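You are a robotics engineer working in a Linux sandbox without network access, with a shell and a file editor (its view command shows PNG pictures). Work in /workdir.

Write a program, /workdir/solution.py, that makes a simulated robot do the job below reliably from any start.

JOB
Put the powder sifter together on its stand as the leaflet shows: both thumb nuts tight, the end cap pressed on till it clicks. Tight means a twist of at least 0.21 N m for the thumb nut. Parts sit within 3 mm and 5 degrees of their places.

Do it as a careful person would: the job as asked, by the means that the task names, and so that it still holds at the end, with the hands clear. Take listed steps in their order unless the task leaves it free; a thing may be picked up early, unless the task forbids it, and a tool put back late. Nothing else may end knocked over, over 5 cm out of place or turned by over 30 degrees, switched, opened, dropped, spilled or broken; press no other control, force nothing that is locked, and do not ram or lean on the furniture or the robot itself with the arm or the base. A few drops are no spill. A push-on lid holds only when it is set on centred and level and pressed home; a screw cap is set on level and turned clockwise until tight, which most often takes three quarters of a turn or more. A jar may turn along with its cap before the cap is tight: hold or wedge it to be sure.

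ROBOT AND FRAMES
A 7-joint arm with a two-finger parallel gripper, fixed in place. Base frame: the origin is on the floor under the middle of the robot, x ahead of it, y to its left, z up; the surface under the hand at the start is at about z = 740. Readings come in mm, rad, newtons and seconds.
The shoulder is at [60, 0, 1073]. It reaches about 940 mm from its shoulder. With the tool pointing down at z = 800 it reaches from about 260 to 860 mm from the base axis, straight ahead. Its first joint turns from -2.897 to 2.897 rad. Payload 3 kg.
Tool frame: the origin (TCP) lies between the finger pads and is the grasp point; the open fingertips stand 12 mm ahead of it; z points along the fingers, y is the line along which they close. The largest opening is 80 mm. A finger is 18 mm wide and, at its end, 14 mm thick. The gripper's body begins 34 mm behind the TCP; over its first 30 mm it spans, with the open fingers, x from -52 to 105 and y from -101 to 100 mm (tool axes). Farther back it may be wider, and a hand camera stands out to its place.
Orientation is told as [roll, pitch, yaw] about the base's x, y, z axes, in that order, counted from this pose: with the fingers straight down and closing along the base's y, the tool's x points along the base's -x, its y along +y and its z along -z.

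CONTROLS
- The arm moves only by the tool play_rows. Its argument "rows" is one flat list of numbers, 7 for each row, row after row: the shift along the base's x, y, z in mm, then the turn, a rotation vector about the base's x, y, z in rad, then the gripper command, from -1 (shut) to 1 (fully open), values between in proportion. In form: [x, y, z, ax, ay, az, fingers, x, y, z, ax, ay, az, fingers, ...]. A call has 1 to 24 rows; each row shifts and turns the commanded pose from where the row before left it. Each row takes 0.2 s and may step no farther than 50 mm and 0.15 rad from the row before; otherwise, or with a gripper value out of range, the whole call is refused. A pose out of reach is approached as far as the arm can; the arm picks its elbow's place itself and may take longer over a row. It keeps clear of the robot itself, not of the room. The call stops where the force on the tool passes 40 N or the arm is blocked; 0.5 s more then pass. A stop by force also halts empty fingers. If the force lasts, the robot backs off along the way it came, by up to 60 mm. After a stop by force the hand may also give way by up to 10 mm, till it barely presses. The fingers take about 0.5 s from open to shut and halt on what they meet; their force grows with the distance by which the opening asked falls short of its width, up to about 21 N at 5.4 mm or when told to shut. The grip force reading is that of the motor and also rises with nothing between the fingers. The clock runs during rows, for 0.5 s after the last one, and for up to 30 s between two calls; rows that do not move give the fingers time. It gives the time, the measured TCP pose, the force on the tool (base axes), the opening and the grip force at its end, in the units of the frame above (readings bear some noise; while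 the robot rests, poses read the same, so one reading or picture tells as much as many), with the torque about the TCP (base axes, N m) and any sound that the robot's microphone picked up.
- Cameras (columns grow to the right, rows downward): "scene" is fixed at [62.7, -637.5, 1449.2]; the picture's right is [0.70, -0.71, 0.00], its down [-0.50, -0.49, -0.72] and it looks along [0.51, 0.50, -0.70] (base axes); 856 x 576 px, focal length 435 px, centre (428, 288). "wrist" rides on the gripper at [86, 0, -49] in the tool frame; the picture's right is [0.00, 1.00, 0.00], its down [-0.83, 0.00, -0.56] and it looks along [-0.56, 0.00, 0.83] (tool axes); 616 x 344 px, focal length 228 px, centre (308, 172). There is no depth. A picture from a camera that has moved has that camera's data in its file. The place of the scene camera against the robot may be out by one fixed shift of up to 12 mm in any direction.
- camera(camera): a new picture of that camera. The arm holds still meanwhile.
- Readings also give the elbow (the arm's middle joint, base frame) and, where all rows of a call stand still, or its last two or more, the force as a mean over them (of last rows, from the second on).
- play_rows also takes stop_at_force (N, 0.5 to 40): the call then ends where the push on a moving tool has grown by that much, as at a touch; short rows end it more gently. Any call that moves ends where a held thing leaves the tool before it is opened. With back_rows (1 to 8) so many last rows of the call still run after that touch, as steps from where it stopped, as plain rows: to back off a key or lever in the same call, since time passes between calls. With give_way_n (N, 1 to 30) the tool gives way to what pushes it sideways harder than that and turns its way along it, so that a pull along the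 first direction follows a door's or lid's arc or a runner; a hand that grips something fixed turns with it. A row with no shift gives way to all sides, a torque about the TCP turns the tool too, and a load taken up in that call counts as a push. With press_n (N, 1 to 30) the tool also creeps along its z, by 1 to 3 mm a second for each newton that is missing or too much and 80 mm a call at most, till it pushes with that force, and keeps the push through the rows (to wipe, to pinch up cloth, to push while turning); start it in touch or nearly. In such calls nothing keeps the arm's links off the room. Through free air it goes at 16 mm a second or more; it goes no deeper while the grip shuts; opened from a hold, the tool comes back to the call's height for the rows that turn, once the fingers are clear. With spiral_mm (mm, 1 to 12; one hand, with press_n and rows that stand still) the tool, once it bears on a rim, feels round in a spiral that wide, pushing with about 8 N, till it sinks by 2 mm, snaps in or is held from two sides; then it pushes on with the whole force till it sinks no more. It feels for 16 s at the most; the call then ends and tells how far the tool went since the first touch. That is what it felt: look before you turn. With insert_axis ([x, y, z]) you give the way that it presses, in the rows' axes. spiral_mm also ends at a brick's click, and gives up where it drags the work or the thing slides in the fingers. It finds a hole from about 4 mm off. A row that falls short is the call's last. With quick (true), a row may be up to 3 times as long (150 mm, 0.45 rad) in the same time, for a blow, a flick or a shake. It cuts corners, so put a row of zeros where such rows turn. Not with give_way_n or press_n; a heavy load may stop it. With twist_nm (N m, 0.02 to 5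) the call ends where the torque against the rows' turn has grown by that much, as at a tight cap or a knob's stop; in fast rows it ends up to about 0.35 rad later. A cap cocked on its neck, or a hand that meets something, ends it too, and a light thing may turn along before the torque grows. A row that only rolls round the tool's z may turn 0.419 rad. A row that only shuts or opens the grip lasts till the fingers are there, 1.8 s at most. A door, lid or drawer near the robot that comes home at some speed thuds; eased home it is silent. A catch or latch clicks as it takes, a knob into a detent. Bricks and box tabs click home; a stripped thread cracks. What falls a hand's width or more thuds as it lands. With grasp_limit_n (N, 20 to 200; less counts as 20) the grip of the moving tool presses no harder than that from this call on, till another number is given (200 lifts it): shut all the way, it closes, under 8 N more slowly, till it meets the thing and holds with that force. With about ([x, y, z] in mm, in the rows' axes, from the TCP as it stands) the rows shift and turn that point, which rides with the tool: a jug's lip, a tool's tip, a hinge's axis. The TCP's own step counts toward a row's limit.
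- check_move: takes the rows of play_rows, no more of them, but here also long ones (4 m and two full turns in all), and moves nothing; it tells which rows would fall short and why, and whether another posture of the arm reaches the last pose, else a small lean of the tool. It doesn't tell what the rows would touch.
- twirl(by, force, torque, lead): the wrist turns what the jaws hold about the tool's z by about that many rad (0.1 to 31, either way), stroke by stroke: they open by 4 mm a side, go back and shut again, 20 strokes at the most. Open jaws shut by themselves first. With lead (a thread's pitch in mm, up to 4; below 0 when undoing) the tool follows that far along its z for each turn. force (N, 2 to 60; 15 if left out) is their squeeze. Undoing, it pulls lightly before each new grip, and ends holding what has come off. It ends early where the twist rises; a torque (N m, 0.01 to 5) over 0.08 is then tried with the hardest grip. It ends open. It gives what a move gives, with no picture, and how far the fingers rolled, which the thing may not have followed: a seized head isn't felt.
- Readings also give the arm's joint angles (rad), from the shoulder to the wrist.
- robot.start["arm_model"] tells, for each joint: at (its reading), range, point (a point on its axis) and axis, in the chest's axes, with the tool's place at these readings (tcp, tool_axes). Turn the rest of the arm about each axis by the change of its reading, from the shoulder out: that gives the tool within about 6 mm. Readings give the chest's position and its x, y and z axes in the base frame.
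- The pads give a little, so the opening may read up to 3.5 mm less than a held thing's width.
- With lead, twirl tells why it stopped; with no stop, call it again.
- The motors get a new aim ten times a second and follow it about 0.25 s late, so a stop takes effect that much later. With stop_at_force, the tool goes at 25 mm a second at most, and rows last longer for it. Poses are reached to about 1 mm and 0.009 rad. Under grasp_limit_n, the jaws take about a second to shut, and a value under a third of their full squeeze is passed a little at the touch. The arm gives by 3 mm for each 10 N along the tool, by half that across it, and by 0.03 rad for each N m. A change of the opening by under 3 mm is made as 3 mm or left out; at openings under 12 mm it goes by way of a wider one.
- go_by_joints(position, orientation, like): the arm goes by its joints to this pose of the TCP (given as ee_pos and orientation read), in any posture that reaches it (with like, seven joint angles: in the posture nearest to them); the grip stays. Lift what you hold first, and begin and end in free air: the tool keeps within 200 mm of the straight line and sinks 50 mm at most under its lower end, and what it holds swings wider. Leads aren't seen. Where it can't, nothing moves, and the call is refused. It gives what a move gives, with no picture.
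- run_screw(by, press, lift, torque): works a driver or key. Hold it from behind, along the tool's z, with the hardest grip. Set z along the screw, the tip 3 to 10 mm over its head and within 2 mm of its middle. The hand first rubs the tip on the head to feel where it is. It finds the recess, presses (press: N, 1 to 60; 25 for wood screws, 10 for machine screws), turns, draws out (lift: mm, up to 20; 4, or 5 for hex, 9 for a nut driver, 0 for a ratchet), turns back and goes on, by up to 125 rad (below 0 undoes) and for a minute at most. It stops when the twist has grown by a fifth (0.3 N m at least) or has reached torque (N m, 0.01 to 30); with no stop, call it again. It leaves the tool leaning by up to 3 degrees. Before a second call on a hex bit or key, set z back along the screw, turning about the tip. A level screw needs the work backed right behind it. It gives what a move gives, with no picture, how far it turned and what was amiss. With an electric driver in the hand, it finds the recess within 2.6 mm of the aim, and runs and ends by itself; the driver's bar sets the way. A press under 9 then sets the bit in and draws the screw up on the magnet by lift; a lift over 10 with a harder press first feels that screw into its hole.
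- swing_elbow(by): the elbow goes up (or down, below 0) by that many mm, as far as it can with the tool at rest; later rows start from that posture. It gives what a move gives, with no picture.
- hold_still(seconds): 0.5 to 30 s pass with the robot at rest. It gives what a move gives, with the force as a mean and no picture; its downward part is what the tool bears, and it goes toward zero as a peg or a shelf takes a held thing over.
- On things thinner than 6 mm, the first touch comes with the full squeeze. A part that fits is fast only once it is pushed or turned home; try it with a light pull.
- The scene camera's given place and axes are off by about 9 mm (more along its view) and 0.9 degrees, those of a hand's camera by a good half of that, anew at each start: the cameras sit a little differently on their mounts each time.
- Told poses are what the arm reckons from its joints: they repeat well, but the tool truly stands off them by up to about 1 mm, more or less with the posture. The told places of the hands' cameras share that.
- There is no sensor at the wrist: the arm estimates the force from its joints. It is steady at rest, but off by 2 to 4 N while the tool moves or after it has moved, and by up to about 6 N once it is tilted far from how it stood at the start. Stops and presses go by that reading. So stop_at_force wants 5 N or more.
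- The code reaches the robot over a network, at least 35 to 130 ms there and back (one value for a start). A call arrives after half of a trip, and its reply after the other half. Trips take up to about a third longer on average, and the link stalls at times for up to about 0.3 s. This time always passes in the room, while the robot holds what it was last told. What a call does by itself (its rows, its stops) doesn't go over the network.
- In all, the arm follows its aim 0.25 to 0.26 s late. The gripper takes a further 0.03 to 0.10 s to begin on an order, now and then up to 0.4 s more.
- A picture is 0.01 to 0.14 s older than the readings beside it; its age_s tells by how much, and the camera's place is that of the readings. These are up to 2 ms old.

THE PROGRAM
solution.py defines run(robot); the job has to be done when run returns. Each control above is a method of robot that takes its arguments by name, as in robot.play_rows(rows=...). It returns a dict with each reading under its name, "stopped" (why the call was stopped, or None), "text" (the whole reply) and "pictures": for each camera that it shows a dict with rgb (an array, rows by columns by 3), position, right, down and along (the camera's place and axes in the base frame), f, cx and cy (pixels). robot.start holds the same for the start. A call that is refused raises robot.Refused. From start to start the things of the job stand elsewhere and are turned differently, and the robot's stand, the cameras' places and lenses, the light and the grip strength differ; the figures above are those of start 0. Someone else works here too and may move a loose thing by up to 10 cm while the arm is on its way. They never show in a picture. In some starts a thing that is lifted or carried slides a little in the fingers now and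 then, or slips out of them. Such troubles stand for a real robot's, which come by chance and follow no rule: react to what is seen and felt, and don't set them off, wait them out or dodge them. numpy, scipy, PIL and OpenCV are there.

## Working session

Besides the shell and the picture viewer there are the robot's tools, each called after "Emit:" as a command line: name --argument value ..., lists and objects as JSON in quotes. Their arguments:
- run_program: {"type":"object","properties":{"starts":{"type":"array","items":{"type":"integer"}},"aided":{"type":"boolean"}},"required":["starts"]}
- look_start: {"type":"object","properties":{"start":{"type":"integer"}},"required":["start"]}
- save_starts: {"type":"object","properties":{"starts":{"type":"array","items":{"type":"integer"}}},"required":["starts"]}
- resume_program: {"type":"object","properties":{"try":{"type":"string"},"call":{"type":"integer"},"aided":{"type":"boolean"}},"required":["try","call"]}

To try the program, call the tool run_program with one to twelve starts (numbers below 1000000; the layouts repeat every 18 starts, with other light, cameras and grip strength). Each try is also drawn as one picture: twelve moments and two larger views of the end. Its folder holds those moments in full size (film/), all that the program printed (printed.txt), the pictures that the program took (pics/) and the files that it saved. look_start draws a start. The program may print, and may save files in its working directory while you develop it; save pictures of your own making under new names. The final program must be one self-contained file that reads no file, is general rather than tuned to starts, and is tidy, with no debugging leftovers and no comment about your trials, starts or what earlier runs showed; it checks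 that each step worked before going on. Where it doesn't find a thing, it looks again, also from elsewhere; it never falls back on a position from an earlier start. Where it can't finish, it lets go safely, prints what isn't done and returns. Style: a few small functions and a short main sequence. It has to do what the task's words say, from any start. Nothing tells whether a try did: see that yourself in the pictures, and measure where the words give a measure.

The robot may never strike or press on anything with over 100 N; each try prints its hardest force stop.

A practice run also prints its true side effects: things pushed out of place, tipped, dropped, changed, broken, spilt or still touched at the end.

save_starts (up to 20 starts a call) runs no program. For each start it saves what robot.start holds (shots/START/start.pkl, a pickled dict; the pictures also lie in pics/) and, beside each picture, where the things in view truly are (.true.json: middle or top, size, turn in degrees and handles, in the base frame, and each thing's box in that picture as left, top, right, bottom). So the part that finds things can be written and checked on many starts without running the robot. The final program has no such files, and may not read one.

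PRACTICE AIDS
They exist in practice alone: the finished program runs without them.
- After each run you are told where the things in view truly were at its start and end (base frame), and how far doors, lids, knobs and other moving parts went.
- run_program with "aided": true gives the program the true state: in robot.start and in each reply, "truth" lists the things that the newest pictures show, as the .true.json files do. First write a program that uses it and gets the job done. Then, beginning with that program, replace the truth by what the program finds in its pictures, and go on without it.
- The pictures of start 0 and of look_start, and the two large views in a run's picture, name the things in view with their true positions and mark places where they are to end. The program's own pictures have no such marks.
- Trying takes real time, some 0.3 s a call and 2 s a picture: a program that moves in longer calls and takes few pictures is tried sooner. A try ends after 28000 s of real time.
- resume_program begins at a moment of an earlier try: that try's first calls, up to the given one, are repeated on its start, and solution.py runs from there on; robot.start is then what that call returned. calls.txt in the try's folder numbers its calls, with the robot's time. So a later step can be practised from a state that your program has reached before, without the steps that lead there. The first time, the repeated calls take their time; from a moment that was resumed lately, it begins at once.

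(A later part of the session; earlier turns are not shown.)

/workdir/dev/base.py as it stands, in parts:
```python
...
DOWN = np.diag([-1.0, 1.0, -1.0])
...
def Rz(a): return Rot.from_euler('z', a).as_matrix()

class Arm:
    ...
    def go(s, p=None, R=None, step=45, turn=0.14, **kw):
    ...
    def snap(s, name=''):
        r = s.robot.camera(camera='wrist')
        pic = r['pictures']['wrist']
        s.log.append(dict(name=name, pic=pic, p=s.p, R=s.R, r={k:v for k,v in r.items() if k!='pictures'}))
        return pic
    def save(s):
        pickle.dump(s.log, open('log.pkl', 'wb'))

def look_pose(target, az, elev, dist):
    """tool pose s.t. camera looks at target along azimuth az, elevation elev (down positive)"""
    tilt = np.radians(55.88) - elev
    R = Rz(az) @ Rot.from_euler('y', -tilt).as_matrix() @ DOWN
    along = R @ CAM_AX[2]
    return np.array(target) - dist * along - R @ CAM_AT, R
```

```bash
cd /workdir; ls runs/003_start4 runs/003_start4/pics | head -50; head -12 runs/003_start4/calls.txt | cut -c1-250; cat > dev/mont.py <<'E'
import sys,pickle,numpy as np,cv2
def mont(ims,cols,scale=1,out='/tmp/m.jpg'):
    ims=[cv2.resize(i,None,fx=scale,fy=scale,interpolation=cv2.INTER_CUBIC) if scale!=1 else i for i in ims]
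    h=max(i.shape[0] for i in ims); w=max(i.shape[1] for i in ims)
    rows=(len(ims)+cols-1)//cols
    M=np.zeros((h*rows,w*cols,3),np.uint8)
    for k,i in enumerate(ims): M[k//cols*h:k//cols*h+i.shape[0],k%cols*w:k%cols*w+i.shape[1]]=i
    cv2.imwrite(out,M[...,::-1],[cv2.IMWRITE_JPEG_QUALITY,93])
if __name__=='__main__':
    L=pickle.load(open(sys.argv[1]+'/log.pkl','rb'))
    idx=eval(sys.argv[2]); 
    mont([np.ascontiguousarray(L[i]['pic']['rgb'][::-1,::-1]) for i in idx],int(sys.argv[3]),float(sys.argv[4]))
E
python3 dev/mont.py runs/003_start4 "[0,4,8,12]" 2 1.5
```

```text
runs/003_start4:
calls.txt
film
film.png
log.pkl
pics
printed.txt
solution.py

runs/003_start4/pics:
000_scene.json
000_scene.png
000_wrist.json
000_wrist.png
002_wrist.json
002_wrist.png
004_wrist.json
004_wrist.png
006_wrist.json
006_wrist.png
009_wrist.json
009_wrist.png
011_wrist.json
011_wrist.png
013_wrist.json
013_wrist.png
015_wrist.json
015_wrist.png
017_wrist.json
017_wrist.png
020_wrist.json
020_wrist.png
022_wrist.json
022_wrist.png
024_wrist.json
024_wrist.png
026_wrist.json
026_wrist.png
028_wrist.json
028_wrist.png
033_wrist.json
033_wrist.png
038_wrist.json
038_wrist.png
043_wrist.json
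043_wrist.png
047_wrist.json
047_wrist.png
1 2.5 s play_rows
2 2.6 s camera
3 4.1 s play_rows
4 4.1 s camera
5 4.9 s play_rows
6 5.0 s camera
7 5.8 s play_rows
8 5.8 s camera
9 6.6 s play_rows
10 6.9 s camera
11 8.1 s play_rows
12 8.1 s camera
```

View /tmp/m.jpg

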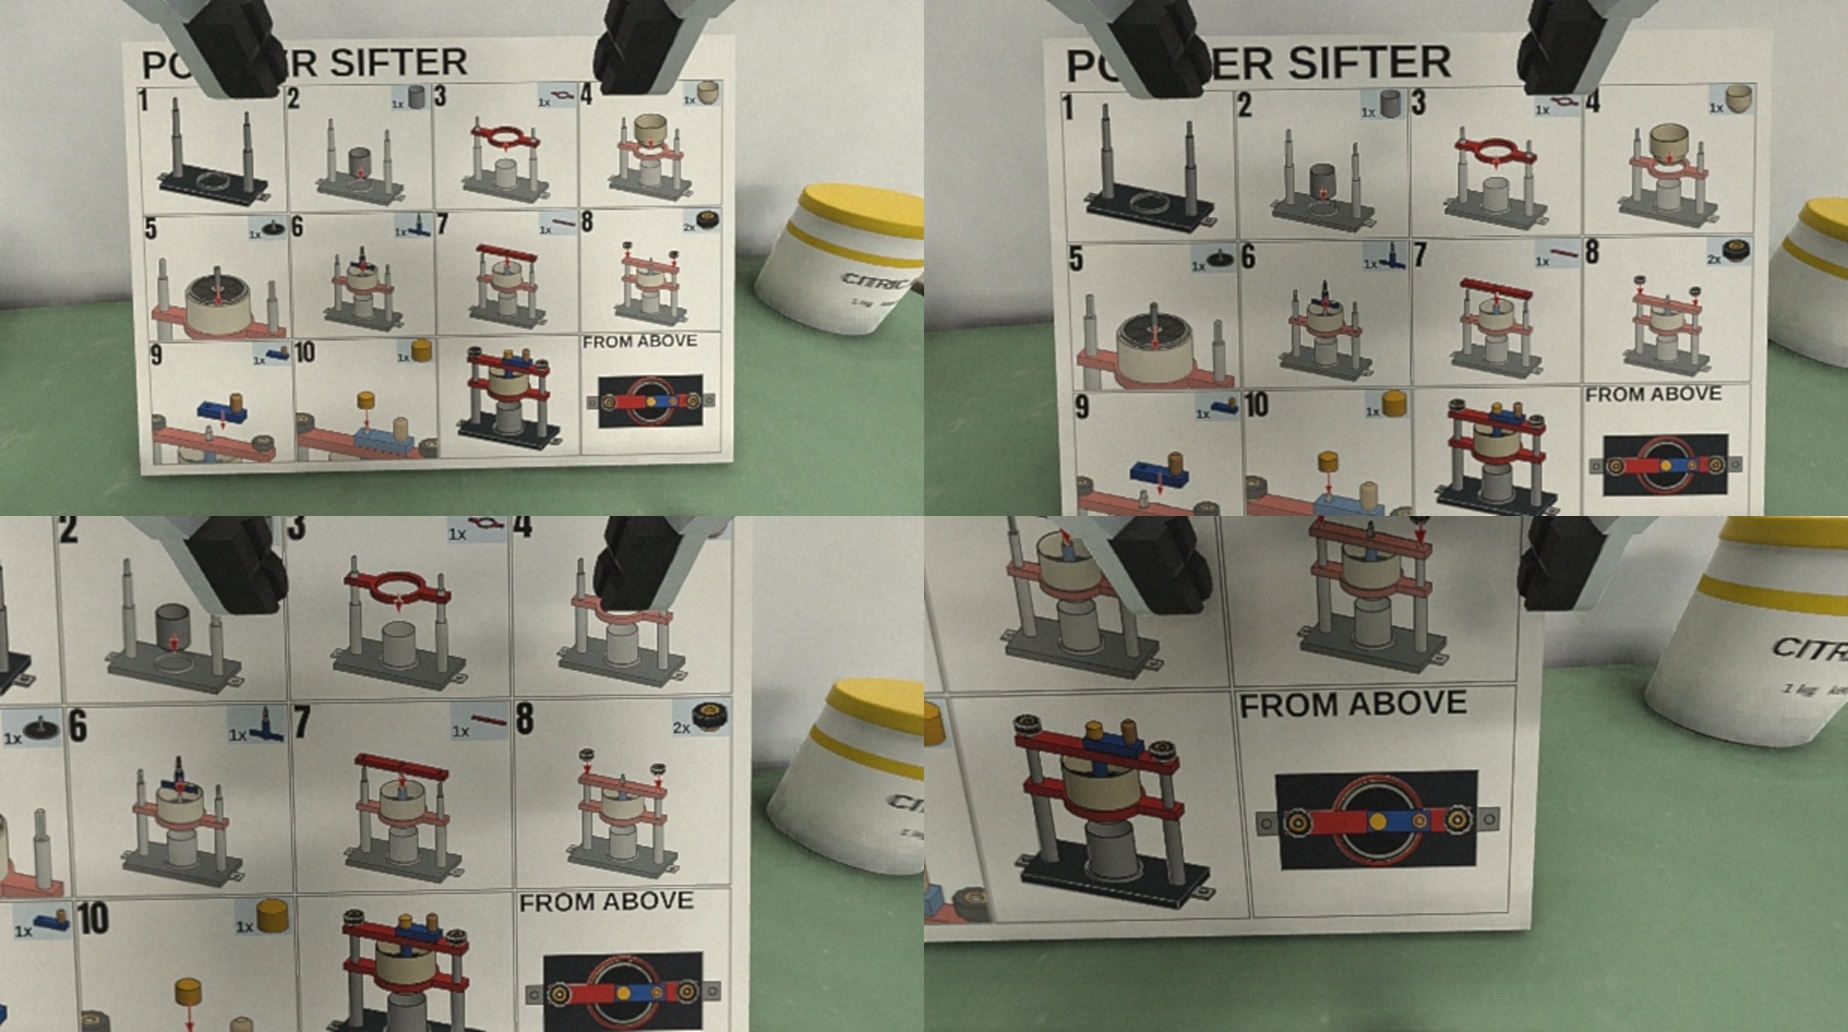

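```bash
cd /workdir; python3 dev/mont.py runs/003_start4 "[13,14,15,16]" 2 1.5
```

```text
(no output)
```

View /tmp/m.jpg

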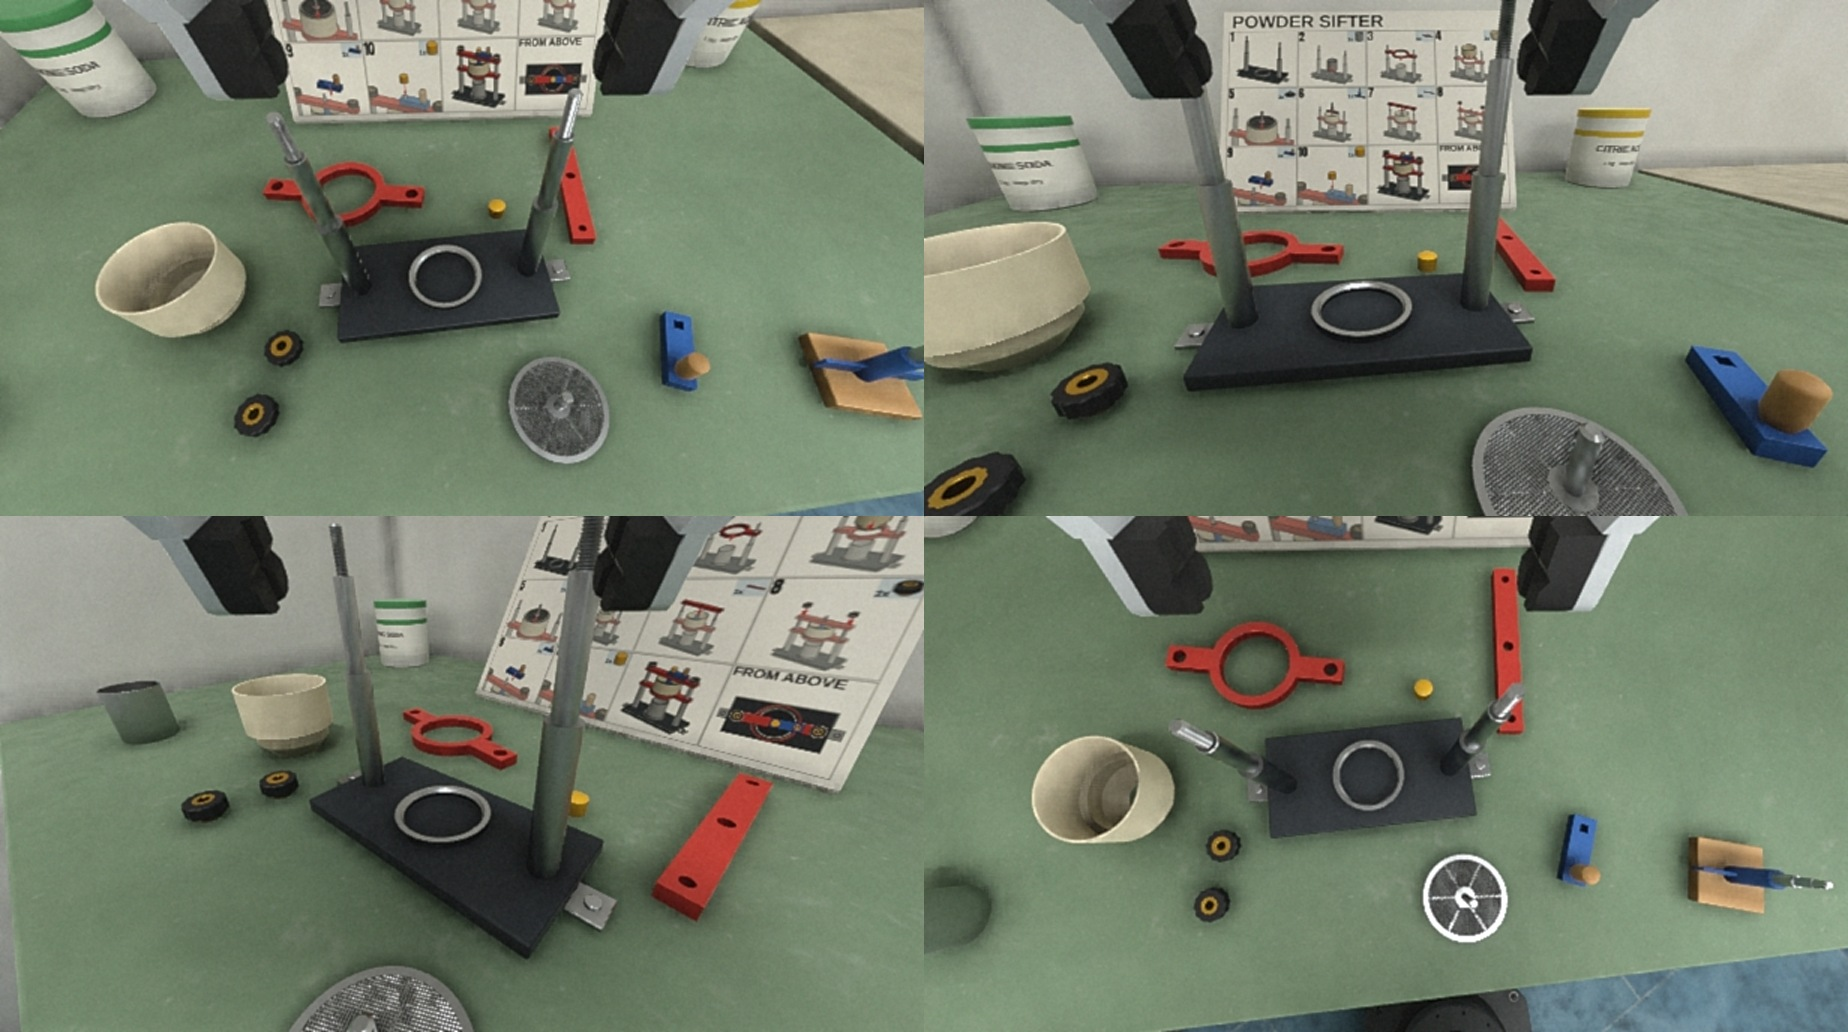

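```bash
cd /workdir; cat > dev/geo.py <<'E'
import numpy as np,pickle
def ray(c,u,v): 
    d=c['along']+c['right']*(u-c['cx'])/c['f']+c['down']*(v-c['cy'])/c['f']; return d/np.linalg.norm(d)
def hit(c,u,v,z):
    d=ray(c,u,v); return c['position']+d*(z-c['position'][2])/d[2]
def tri(obs):
    A=np.zeros((3,3));b=np.zeros(3)
    for c,u,v in obs:
        d=ray(c,u,v);M=np.eye(3)-np.outer(d,d);A+=M;b+=M@c['position']
    return np.linalg.solve(A,b)
E
cat > /tmp/a.py <<'E'
import sys; sys.path.insert(0,'dev')
from geo import *
L=pickle.load(open('runs/003_start4/log.pkl','rb'))
def o(k,x,y):
    i=k-13; x-=924*(i%2); y-=516*(i//2)
    return L[k]['pic'],616-x/1.5,344-y/1.5
print('topL',tri([o(13,275,118),o(15,335,526),o(16,1177,727)]))
print('topR',tri([o(13,574,93),o(16,1514,689)]))
print('sh2L',tri([o(13,296,160),o(15,343,576),o(16,1212,744)]))
print('sh2R',tri([o(13,565,142),o(14,1500,60),o(15,582,571),o(16,1490,718)]))
print('sh1L',tri([o(14,1213,183),o(15,360,675)]))
print('sh1R',tri([o(14,1490,176),o(15,563,724)]))
print('ring',tri([o(13,445,275),o(14,1361,307),o(15,443,812),o(16,1368,774)]))
print('c1',tri([o(13,337,335),o(14,1186,379),o(15,311,801),o(16,1270,835)]))
print('c2',tri([o(13,558,312),o(14,1531,350),o(15,528,945),o(16,1475,813)]))
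print(L[13]['r']['text'])
E
python3 /tmp/a.py
```

```text
topL [299.40281694 591.97171156 942.56743704]
topR [419.77616381 482.25768428 939.86172409]
sh2L [299.7747114  590.40674042 915.38396104]
sh2R [412.59472954 478.5099384  915.5973648 ]
sh1L [296.4672531  592.49671395 851.34368566]
sh1R [413.40897615 474.41249264 852.56966406]
ring [359.21729862 538.16343606 757.7158911 ]
c1 [250.2768305  575.70740523 749.83331204]
c2 [398.30556052 429.36941485 749.28542855]
taken
```

View /workdir/runs/003_start4/film.png

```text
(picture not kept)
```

```bash
cd /workdir; cat dev/base.py > solution.py; cat >> solution.py <<'E'
def cloud(truth):
    P=[]
    for x,y in ((298,591),(413,477)):
        P+=[[x,y,z] for z in range(750,950,8)]
    for t in truth:
        c=np.array(t['centre']);s=np.array(t['size'])/2
        g=np.stack(np.meshgrid(*[np.linspace(-1,1,7)]*3),-1).reshape(-1,3)*s
        P+=list(g@Rz(np.radians(t['yaw'])).T+c)
    A=np.array([438.6,862.5,742]); B=np.array([708.8,529.9,742]); U=np.array([126,101,263.])
    P+=[A+(B-A)*u+U*v for u in np.linspace(0,1,20) for v in np.linspace(0,1,15)]
    return np.array(P,float)
BOX=[((-10,-70,-34),(10,70,12)),((-52,-101,-120),(52,101,-34)),((50,-25,-80),(110,25,-30)),((-100,-100,-300),(100,100,-110))]
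def free(P,p,R,m=14):
    Q=(P-p)@R
    for lo,hi in BOX:
        if np.any(np.all((Q>np.array(lo)-m)&(Q<np.array(hi)+m),1)): return False
        C=np.array([[x,y,z] for x in(lo[0],hi[0]) for y in (lo[1],hi[1]) for z in (lo[2],hi[2])])@R.T+p
        if C[:,2].min()<755: return False
    w=p-207*R[:,2]
    if np.hypot(w[0]-60,w[1])>720 or np.hypot(w[0]-60,w[1])<300: return False
    return True
def run(robot):
    a = Arm(robot)
    T=robot.start['truth']; P=cloud(T)
    tg=[(t['name'],np.array(t['centre'],float),max(t['size'])) for t in T if t['name']!='peg block']
    tg+=[('postL',np.array([298,591,920.]),40),('postR',np.array([413,477,920.]),40),('ring',np.array([357,535,757.]),100),('stand',np.array([357,535,850.]),230)]
    tg.sort(key=lambda t:np.arctan2(t[1][1],t[1][0]))
    for name,c,size in tg:
        rad=np.arctan2(c[1],c[0]-60); n=0
        for daz,el in ((-1.2,56),(-.6,28),(0,15),(0,88),(.7,28),(1.4,56),(2.6,56)):
            for d in np.arange(max(75,size*1.0),300,15):
                p,R=look_pose(c,rad+daz,np.radians(el),d)
                if all(free(P,p+[0,0,h],R) for h in range(0,260,15)): break
            else: continue
            if np.linalg.norm(a.p[:2]-p[:2])>1: a.go([*a.p[:2],1060])
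            mid=Rz(rad+0.7)@DOWN
            if np.linalg.norm(Rot.from_matrix(R@a.R.T).as_rotvec())>2: a.go(None,mid)
            a.go([p[0],p[1],1060],R)
            if np.linalg.norm(a.p-[p[0],p[1],1060])>6 or np.linalg.norm(Rot.from_matrix(R@a.R.T).as_rotvec())>.05:
                a.go([*(a.p[:2]*.85),1060],mid); continue
            a.go(p,R); robot.hold_still(seconds=0.5); a.r=robot.hold_still(seconds=0.5); a.snap(name); n+=1
        print(name,n)
    a.save()
E
```

```text
(no output)
```

Emit:
run_program --starts '[4]' --aided true

```text
start 4: the program ran to its end; ended at 575 s after 424 calls; force stops 0; side effects: none; picture: runs/004_start4/film.png
truly, at the start (base frame, mm): catch cup middle [18.0, 748.0, 770.0], turned 135.0 degrees; hopper cradle middle [379.0, 700.0, 746.0], turned 123.0 degrees; sifter hopper middle [205.0, 691.0, 776.0], turned -132.0 degrees; sieve disc middle [328.0, 387.0, 759.0], turned 71.0 degrees; sifter paddle middle [498.0, 208.0, 788.0], turned -61.0 degrees; bridge bar middle [560.0, 503.0, 746.0], turned 37.0 degrees; sifter crank middle [430.0, 330.0, 759.0], turned -158.0 degrees; thumb nut middle [177.0, 567.0, 748.0], turned 151.0 degrees; thumb nut middle [222.0, 596.0, 748.0], turned -128.0 degrees; end cap middle [467.0, 544.0, 748.0], turned 16.0 degrees; peg block middle [498.0, 208.0, 754.0], turned -61.0 degrees
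truly, at the end (base frame, mm): catch cup middle [18.0, 748.0, 770.0], turned 135.0 degrees; hopper cradle middle [379.0, 700.0, 746.0], turned 123.0 degrees; sieve disc middle [328.0, 387.0, 759.0], turned 71.0 degrees; bridge bar middle [560.0, 503.0, 746.0], turned 37.0 degrees; end cap middle [467.0, 544.0, 748.0], turned 16.0 degrees
sifter paddle 7
sifter crank 7
bridge bar 4
postR 6
end cap 3
sieve disc 6
ring 4
stand 6
hopper cradle 1
postL 6
thumb nut 4
thumb nut 6
sifter hopper 5
catch cup 3
```

```bash
cd /workdir; cat > dev/ba.py <<'E'
import sys; sys.path.insert(0,'dev')
from geo import *
import cv2
from scipy.spatial.transform import Rotation as Rot
from scipy.optimize import least_squares
from scipy.sparse import lil_matrix
run=sys.argv[1]
L=pickle.load(open(run+'/log.pkl','rb'))
def axes(c):
    M=np.array([c['right'],c['down'],c['along']]).T
    return Rot.from_matrix(M).as_matrix()
sift=cv2.SIFT_create(contrastThreshold=0.02)
F=[]
for l in L:
    g=cv2.cvtColor(l['pic']['rgb'],cv2.COLOR_RGB2GRAY)
    g=cv2.resize(g,None,fx=2,fy=2,interpolation=cv2.INTER_CUBIC)
    m=np.full(g.shape,255,np.uint8); m[490:,200:460]=0; m[490:,800:1100]=0
    k,d=sift.detectAndCompute(g,m)
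    F.append((np.array([p.pt for p in k])/2+0.125,d))   # pixel-corner convention
bf=cv2.BFMatcher()
M=[]
for i in range(len(L)):
  for j in range(i+1,len(L)):
    ci,cj=L[i]['pic'],L[j]['pic']
    if np.linalg.norm(ci['position']-cj['position'])>350: continue
    mm=[a for a,b in bf.knnMatch(F[i][1],F[j][1],k=2) if a.distance<.65*b.distance]
    n=0
    for a in mm:
        u,v=F[i][0][a.queryIdx],F[j][0][a.trainIdx]
        di,dj=ray(ci,*u),ray(cj,*v)
        if di@dj>np.cos(.08): continue
        X=tri([(ci,*u),(cj,*v)])
        e=np.linalg.norm(np.cross(X-ci['position'],di))
        if e<6 and 720<X[2]<1020 and 60<(X-ci['position'])@di<700 and 60<(X-cj['position'])@dj<700:
            M.append((i,j,*u,*v)); n+=1
            if n>40: break
M=np.array(M); print(len(M))
I,J=M[:,0].astype(int),M[:,1].astype(int)
P0=np.array([l['pic']['position'] for l in L]); A0=np.array([axes(l['pic']) for l in L])
N=len(L)
def cams(x):
    v=x[10:].reshape(N,6)
    P=P0+A0@x[:3]+v[:,:3]; A=Rot.from_rotvec(v[:,3:]/1000).as_matrix()@A0@Rot.from_rotvec(x[3:6]/1000).as_matrix()
    return P,A
def rays(x,A,uv):
    q=(uv-[308+x[7],172+x[8]])/(228.3+x[6]); q=q*(1+x[9]/100*(q**2).sum(1))[:,None]
    d=np.einsum('nij,nj->ni',A,np.c_[q,np.ones(len(q))]); return d/np.linalg.norm(d,axis=1)[:,None]
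def res(x,sv,si):
    P,A=cams(x); a=rays(x,A[I],M[:,2:4]); b=rays(x,A[J],M[:,4:6]); t=P[J]-P[I]; t/=np.linalg.norm(t,axis=1)[:,None]
    e=(np.cross(a,b)*t).sum(1)/np.sqrt((np.cross(a,t)**2).sum(1)+(np.cross(b,t)**2).sum(1))*228
    return np.r_[e/.25,x[6:10]/si,(x[10:].reshape(N,6)/sv).ravel()]
for sv,si in ((np.array([.01]*6),1e-3),(np.array([.01]*6),10),(np.array([.4]*3+[1.]*3),10),(np.array([.4]*3+[1.]*3),1e-3)):
    x=np.zeros(10+6*N); w=np.ones(len(res(x,sv,si)))
    for it in range(12):
        r=res(x,sv,si); w[:len(M)]=1/(1+(r[:len(M)]/(2+40*.5**it))**2)
        Jm=np.zeros((len(r),len(x)))
        for k in range(len(x)):
            y=x.copy(); y[k]+=1e-4; Jm[:,k]=(res(y,sv,si)-r)/1e-4
        x-=np.linalg.solve(Jm.T@(Jm*w[:,None]),Jm.T@(r*w))
    r=res(x,sv,si)[:len(M)]*.25
    print(x[:10].round(2),'med',np.median(abs(r)).round(3),x[10:].reshape(N,6).std(0).round(2))
P,A=cams(x)
for l,p,a in zip(L,P,A):
    l['cal']=dict(l['pic'],position=p,right=a[:,0],down=a[:,1],along=a[:,2])
pickle.dump(L,open(run+'/cal.pkl','wb'))
print([(i,l['name']) for i,l in enumerate(L)])
E
time python3 dev/ba.py runs/004_start4
```

```text
13617
[-3.74 -7.24 12.03 -2.87 -2.01  9.2   0.    0.    0.   -0.  ] med 0.302 [0.01 0.01 0.02 0.01 0.01 0.01]
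[-2.64 -6.99 10.17 -5.98 -0.54  8.64  1.1   1.01  0.72 -0.04] med 0.293 [0.01 0.01 0.02 0.01 0.01 0.01]
[-3.74 -6.92  8.31 -8.81  3.2   6.88  1.88  1.01  0.81 -0.15] med 0.117 [0.5  0.54 0.49 1.21 1.08 1.05]
[-4.74 -7.94 11.66 -5.04  2.5   7.4   0.    0.    0.    0.  ] med 0.116 [0.5  0.51 0.44 1.21 0.97 1.05]
[(0, 'sifter paddle'), (1, 'sifter paddle'), (2, 'sifter paddle'), (3, 'sifter paddle'), (4, 'sifter paddle'), (5, 'sifter paddle'), (6, 'sifter paddle'), (7, 'sifter crank'), (8, 'sifter crank'), (9, 'sifter crank'), (10, 'sifter crank'), (11, 'sifter crank'), (12, 'sifter crank'), (13, 'sifter crank'), (14, 'bridge bar'), (15, 'bridge bar'), (16, 'bridge bar'), (17, 'bridge bar'), (18, 'postR'), (19, 'postR'), (20, 'postR'), (21, 'postR'), (22, 'postR'), (23, 'postR'), (24, 'end cap'), (25, 'end cap'), (26, 'end cap'), (27, 'sieve disc'), (28, 'sieve disc'), (29, 'sieve disc'), (30, 'sieve disc'), (31, 'sieve disc'), (32, 'sieve disc'), (33, 'ring'), (34, 'ring'), (35, 'ring'), (36, 'ring'), (37, 'stand'), (38, 'stand'), (39, 'stand'), (40, 'stand'), (41, 'stand'), (42, 'stand'), (43, 'hopper cradle'), (44, 'postL'), (45, 'postL'), (46, 'postL'), (47, 'postL'), (48, 'postL'), (49, 'postL'), (50, 'thumb nut'), (51, 'thumb nut'), (52, 'thumb nut'), (53, 'thumb nut'), (54, 'thumb nut'), (55, 'thumb nut'), (56, 'thumb nut'), (57, 'thumb nut'), (58, 'thumb nut'), (59, 'thumb nut'), (60, 'sifter hopper'), (61, 'sifter hopper'), (62, 'sifter hopper'), (63, 'sifter hopper'), (64, 'sifter hopper'), (65, 'catch cup'), (66, 'catch cup'), (67, 'catch cup')]
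real	3m22.993s
user	4m37.130s
sys	0m5.055s
```

```bash
cd /workdir; cat > dev/crop.py <<'E'
import sys; sys.path.insert(0,'dev')
from geo import *
from mont import mont
import cv2
def proj(c,X):
    d=np.asarray(X,float)-c['position']; z=d@c['along']
    return np.stack([c['cx']+c['f']*(d@c['right'])/z,c['cy']+c['f']*(d@c['down'])/z],-1)
def rect(c,O,ex,ey,w,h,ppm,grid=10):
    """picture resampled on plane O + a ex + b ey ; a right, b up"""
    a=(np.arange(int(w*ppm))+.5)/ppm-w/2; b=h/2-(np.arange(int(h*ppm))+.5)/ppm
    X=np.array(O)+a[None,:,None]*np.array(ex)+b[:,None,None]*np.array(ey)
    uv=(proj(c,X)-.5).astype(np.float32)
    im=cv2.remap(c['rgb'],uv[...,0],uv[...,1],cv2.INTER_LANCZOS4)
    im=np.clip((im/255.)**.75*270,0,255).astype(np.uint8)
    if grid:
        for g in np.arange(-200,200,grid):
            x=int((g+w/2)*ppm); y=int((h/2-g)*ppm)
            if 0<=x<im.shape[1]: cv2.line(im,(x,0),(x,8 if g else 20),(255,255,0))
            if 0<=y<im.shape[0]: cv2.line(im,(0,y),(8 if g else 20,y),(255,255,0))
    return im
def zoom(c,X,half,out=460):
    d=np.array(X)-c['position']; n=d/np.linalg.norm(d); ex=np.cross(n,[0,0,1.]); ex/=np.linalg.norm(ex); ey=np.cross(ex,n)
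    return rect(c,X,ex,ey,2*half,2*half,out/2/half)
def side(c,X,w,h,ppm):
    d=np.array(X)-c['position']; ex=np.cross(d,[0,0,1.]); ex/=np.linalg.norm(ex)
    return rect(c,X,ex,[0,0,1.],w,h,ppm)
E
cat > /tmp/a.py <<'E'
import sys; sys.path.insert(0,'dev')
from crop import *
L=pickle.load(open('runs/004_start4/cal.pkl','rb'))
mont([zoom(L[i]['cal'],[498,208,788],45) for i in range(7)]+[zoom(L[1]['pic'],[498,208,788],45)],4)
E
python3 /tmp/a.py
```

```text
(no output)
```

View /tmp/m.jpg

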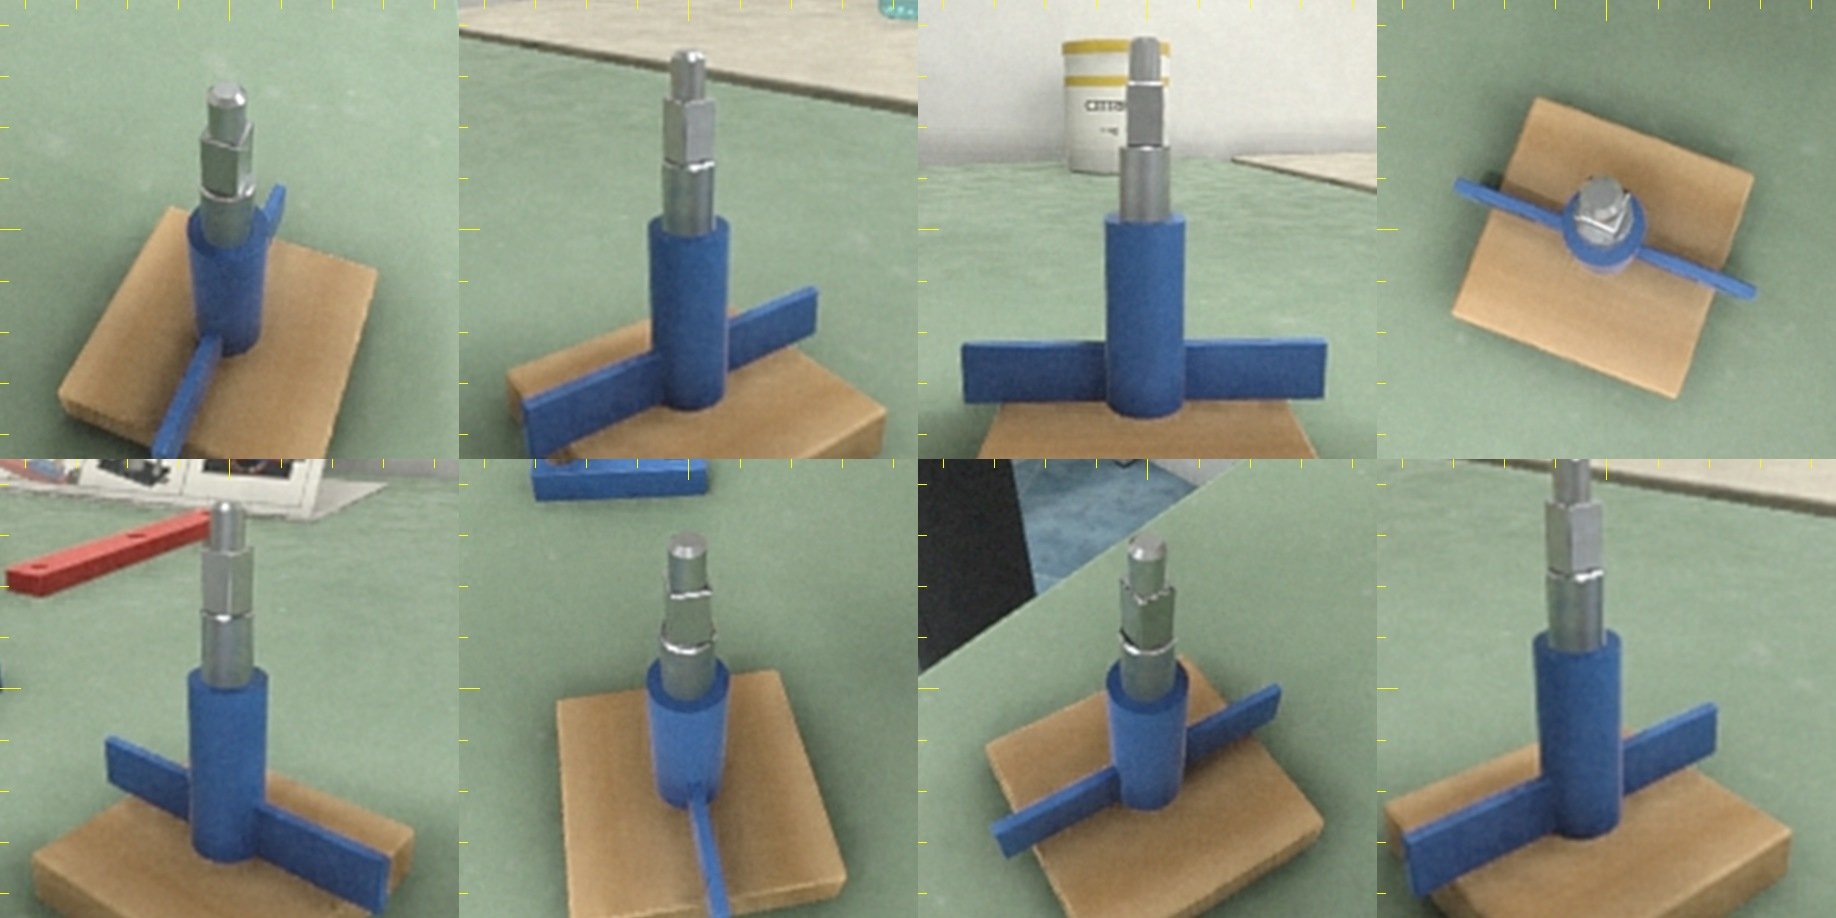

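```bash
cd /workdir; cat > /tmp/a.py <<'E'
import sys; sys.path.insert(0,'dev')
from crop import *
L=pickle.load(open('runs/004_start4/cal.pkl','rb'))
def info(i,X):
    c=L[i]['cal']; d=np.array(X)-c['position']; return i,round(np.linalg.norm(d)),round(np.degrees(np.arcsin(-d[2]/np.linalg.norm(d))))
for rng,X in (((7,14),[430,330,760]),((18,24),[413,477,920]),((24,27),[467,544,748]),((27,33),[328,387,759]),((44,50),[298,591,920]),((50,54),[222,596,748]),((54,60),[177,567,748]),((60,65),[205,691,776]),((65,68),[18,748,770])):
    print([info(i,X) for i in range(*rng)])
S=lambda i,X,w=90: side(L[i]['cal'],X,w,w,450/w)
mont([S(2,[498,208,790]),S(9,[430,330,760]),S(8,[430,330,760]),S(29,[328,387,760]),S(20,[413,477,920]),S(46,[298,591,920]),S(56,[177,567,750],45),S(62,[205,691,780])],4)
E
python3 /tmp/a.py
```

```text
[(7, 108, 52), (8, 124, 24), (9, 138, 11), (10, 123, 84), (11, 213, 26), (12, 107, 51), (13, 108, 51)]
[(18, 65, 48), (19, 65, 20), (20, 64, 9), (21, 63, 22), (22, 63, 50), (23, 65, 49)]
[(24, 275, 54), (25, 259, 13), (26, 227, 26)]
[(27, 157, 53), (28, 111, 24), (29, 262, 86), (30, 111, 24), (31, 112, 52), (32, 113, 52)]
[(44, 65, 49), (45, 65, 21), (46, 65, 9), (47, 62, 22), (48, 64, 48), (49, 64, 50)]
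[(50, 169, 53), (51, 138, 25), (52, 139, 12), (53, 199, 26)]
[(54, 155, 53), (55, 94, 23), (56, 140, 12), (57, 93, 24), (58, 168, 53), (59, 109, 52)]
[(60, 135, 53), (61, 150, 25), (62, 210, 13), (63, 134, 53), (64, 135, 53)]
[(65, 139, 25), (66, 138, 12), (67, 139, 25)]
```

View /tmp/m.jpg

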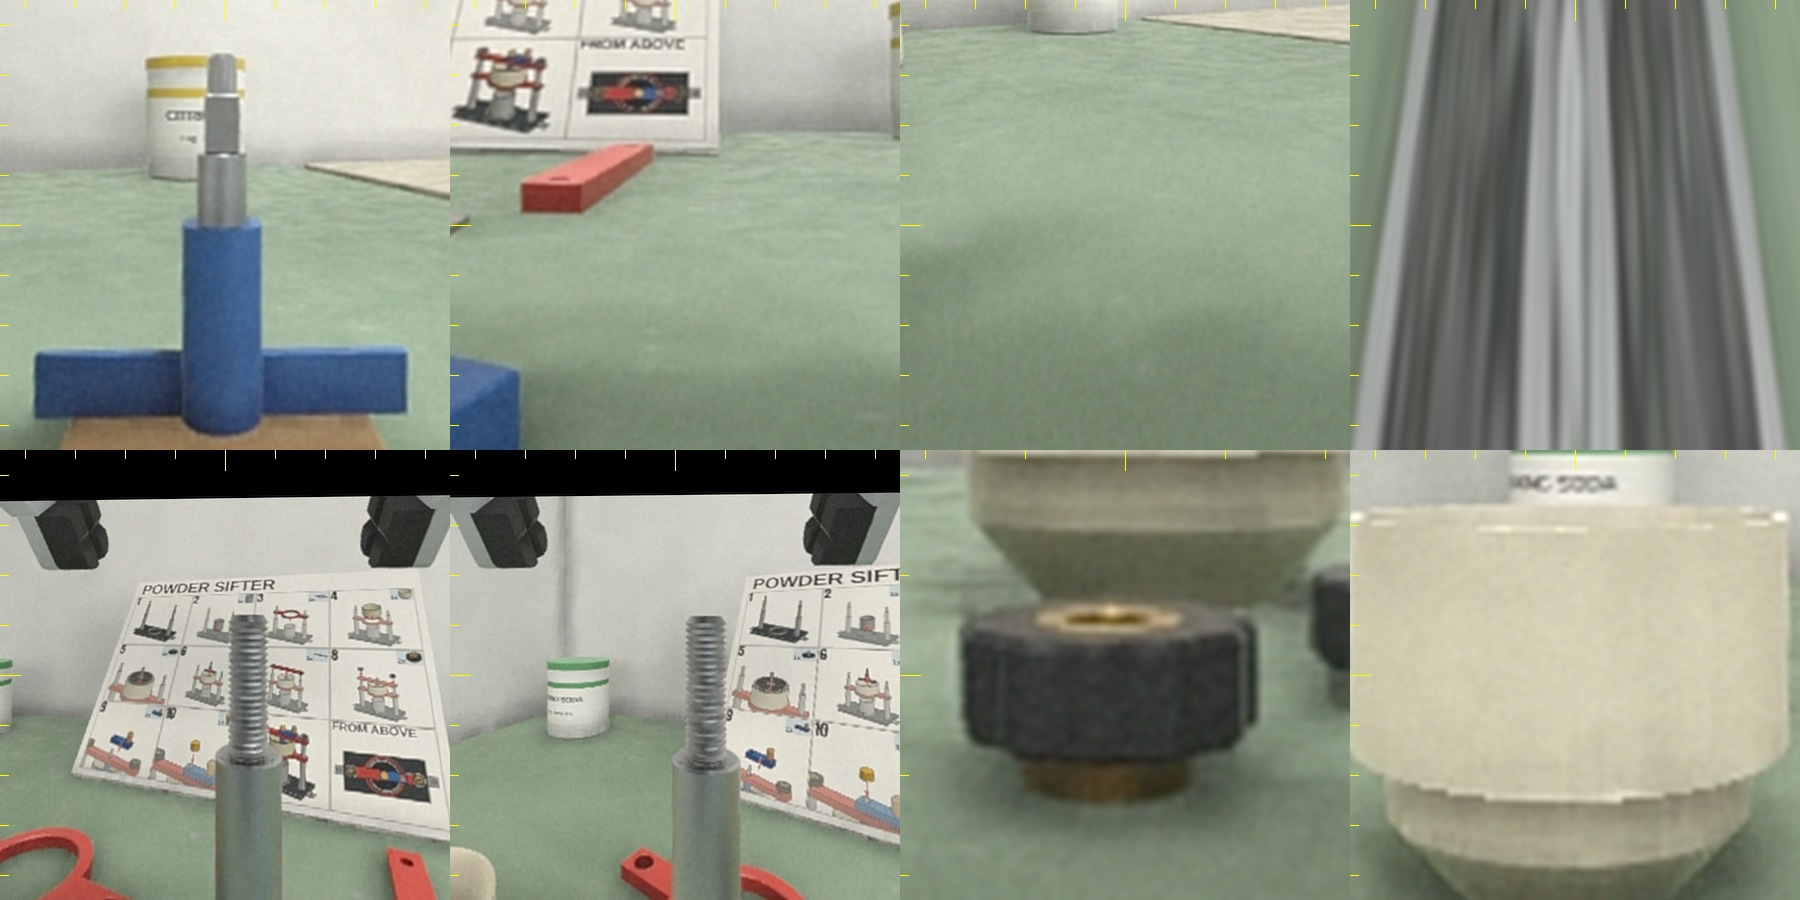

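```bash
cd /workdir; cat > /tmp/a.py <<'E'
import sys; sys.path.insert(0,'dev')
from crop import *
L=pickle.load(open('runs/004_start4/cal.pkl','rb'))
mont([np.ascontiguousarray(L[i]['pic']['rgb'][::-1,::-1]) for i in (7,10,12,28,31,35,60,63,65)],3)
E
python3 /tmp/a.py
```

```text
(no output)
```

View /tmp/m.jpg

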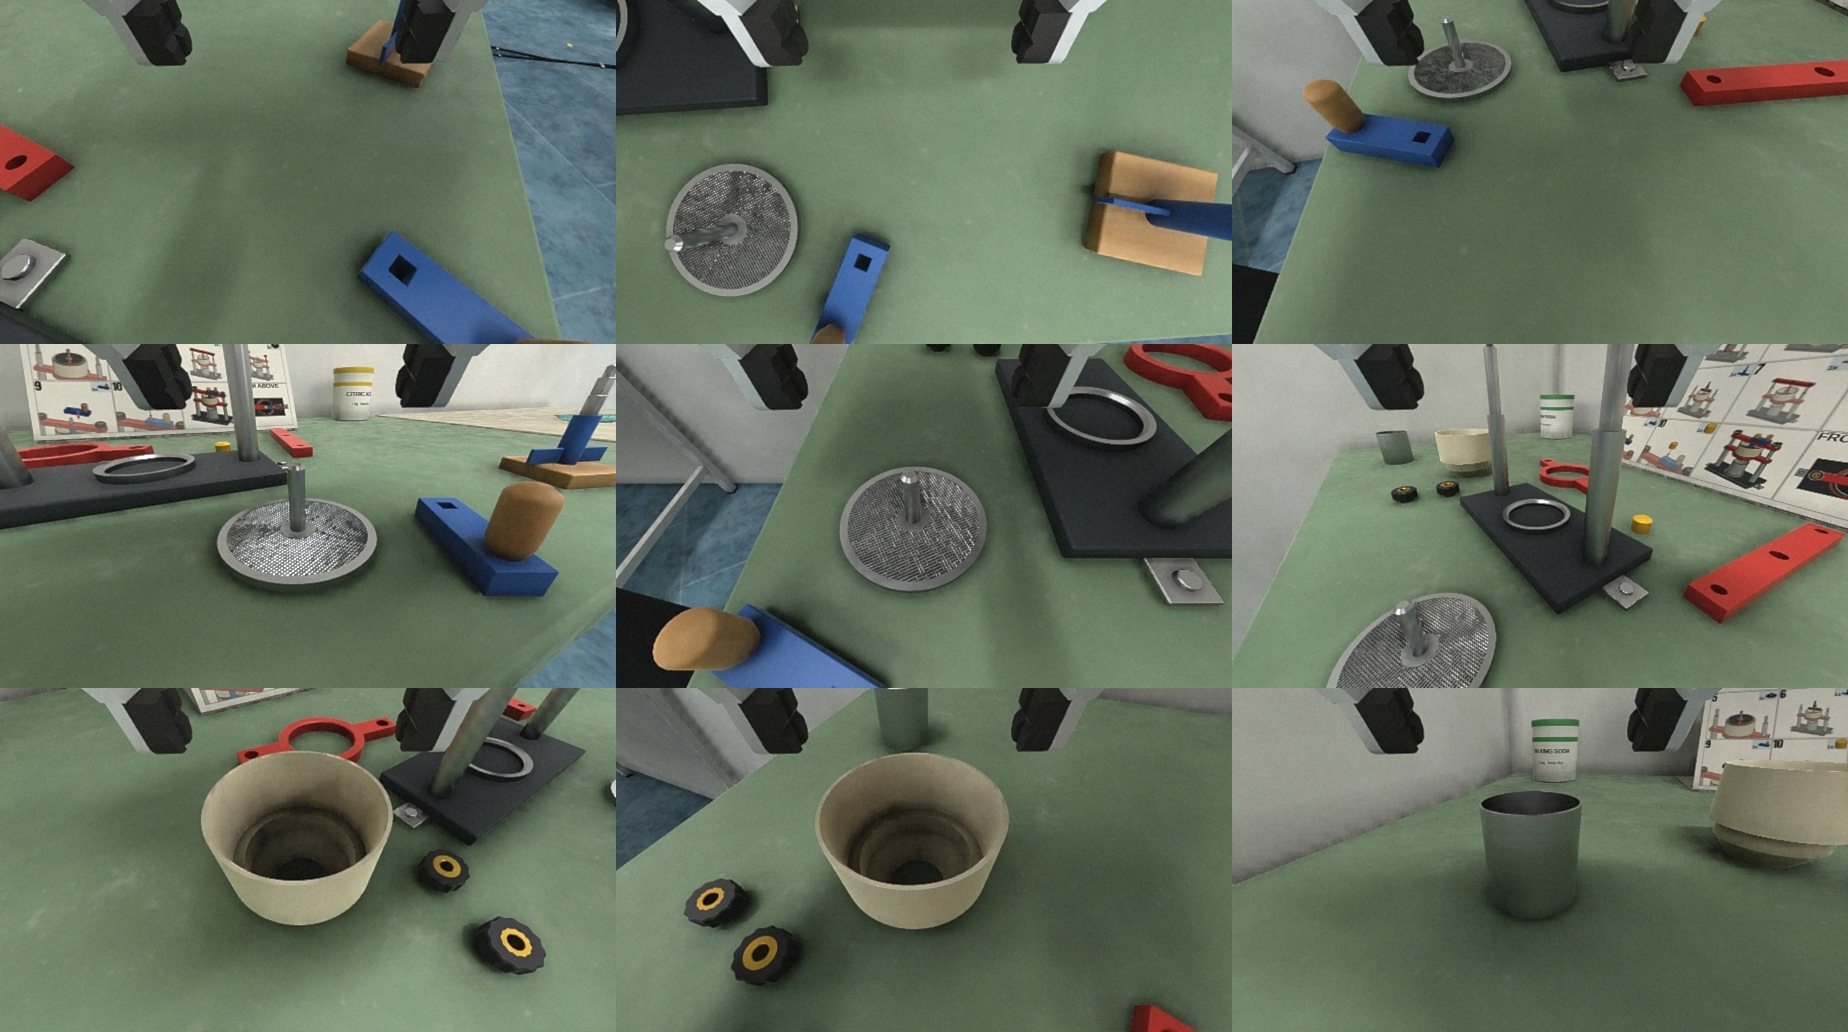

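```bash
cd /workdir; cat > /tmp/a.py <<'E'
import sys; sys.path.insert(0,'dev')
from crop import *
L=pickle.load(open('runs/004_start4/cal.pkl','rb'))
def best(X,k=0,minel=35):
    o=[]
    for i,l in enumerate(L):
        c=l['cal']; d=np.array(X)-c['position']; n=np.linalg.norm(d); u=proj(c,X); el=-d[2]/n
        if d@c['along']>0 and 90<u[0]<530 and 50<u[1]<240 and el>np.sin(np.radians(minel)): o.append((n/el**.5,i))
    return sorted(o)[k][1]
def plan(X,yaw,w,h,ppm,k=0):
    a=np.radians(yaw); i=best(X,k); print(i)
    return rect(L[i]['cal'],X,[np.cos(a),np.sin(a),0],[-np.sin(a),np.cos(a),0],w,h,ppm)
A=[plan([357,535,750],-45,250,125,3.6),plan([379,700,752],123,225,112.5,4),plan([560,503,752],37,225,112.5,4),side(L[39]['cal'],[357,535,840],225,225,2)]
mont(A,2)
E
python3 /tmp/a.py
```

```text
53
36
17
```

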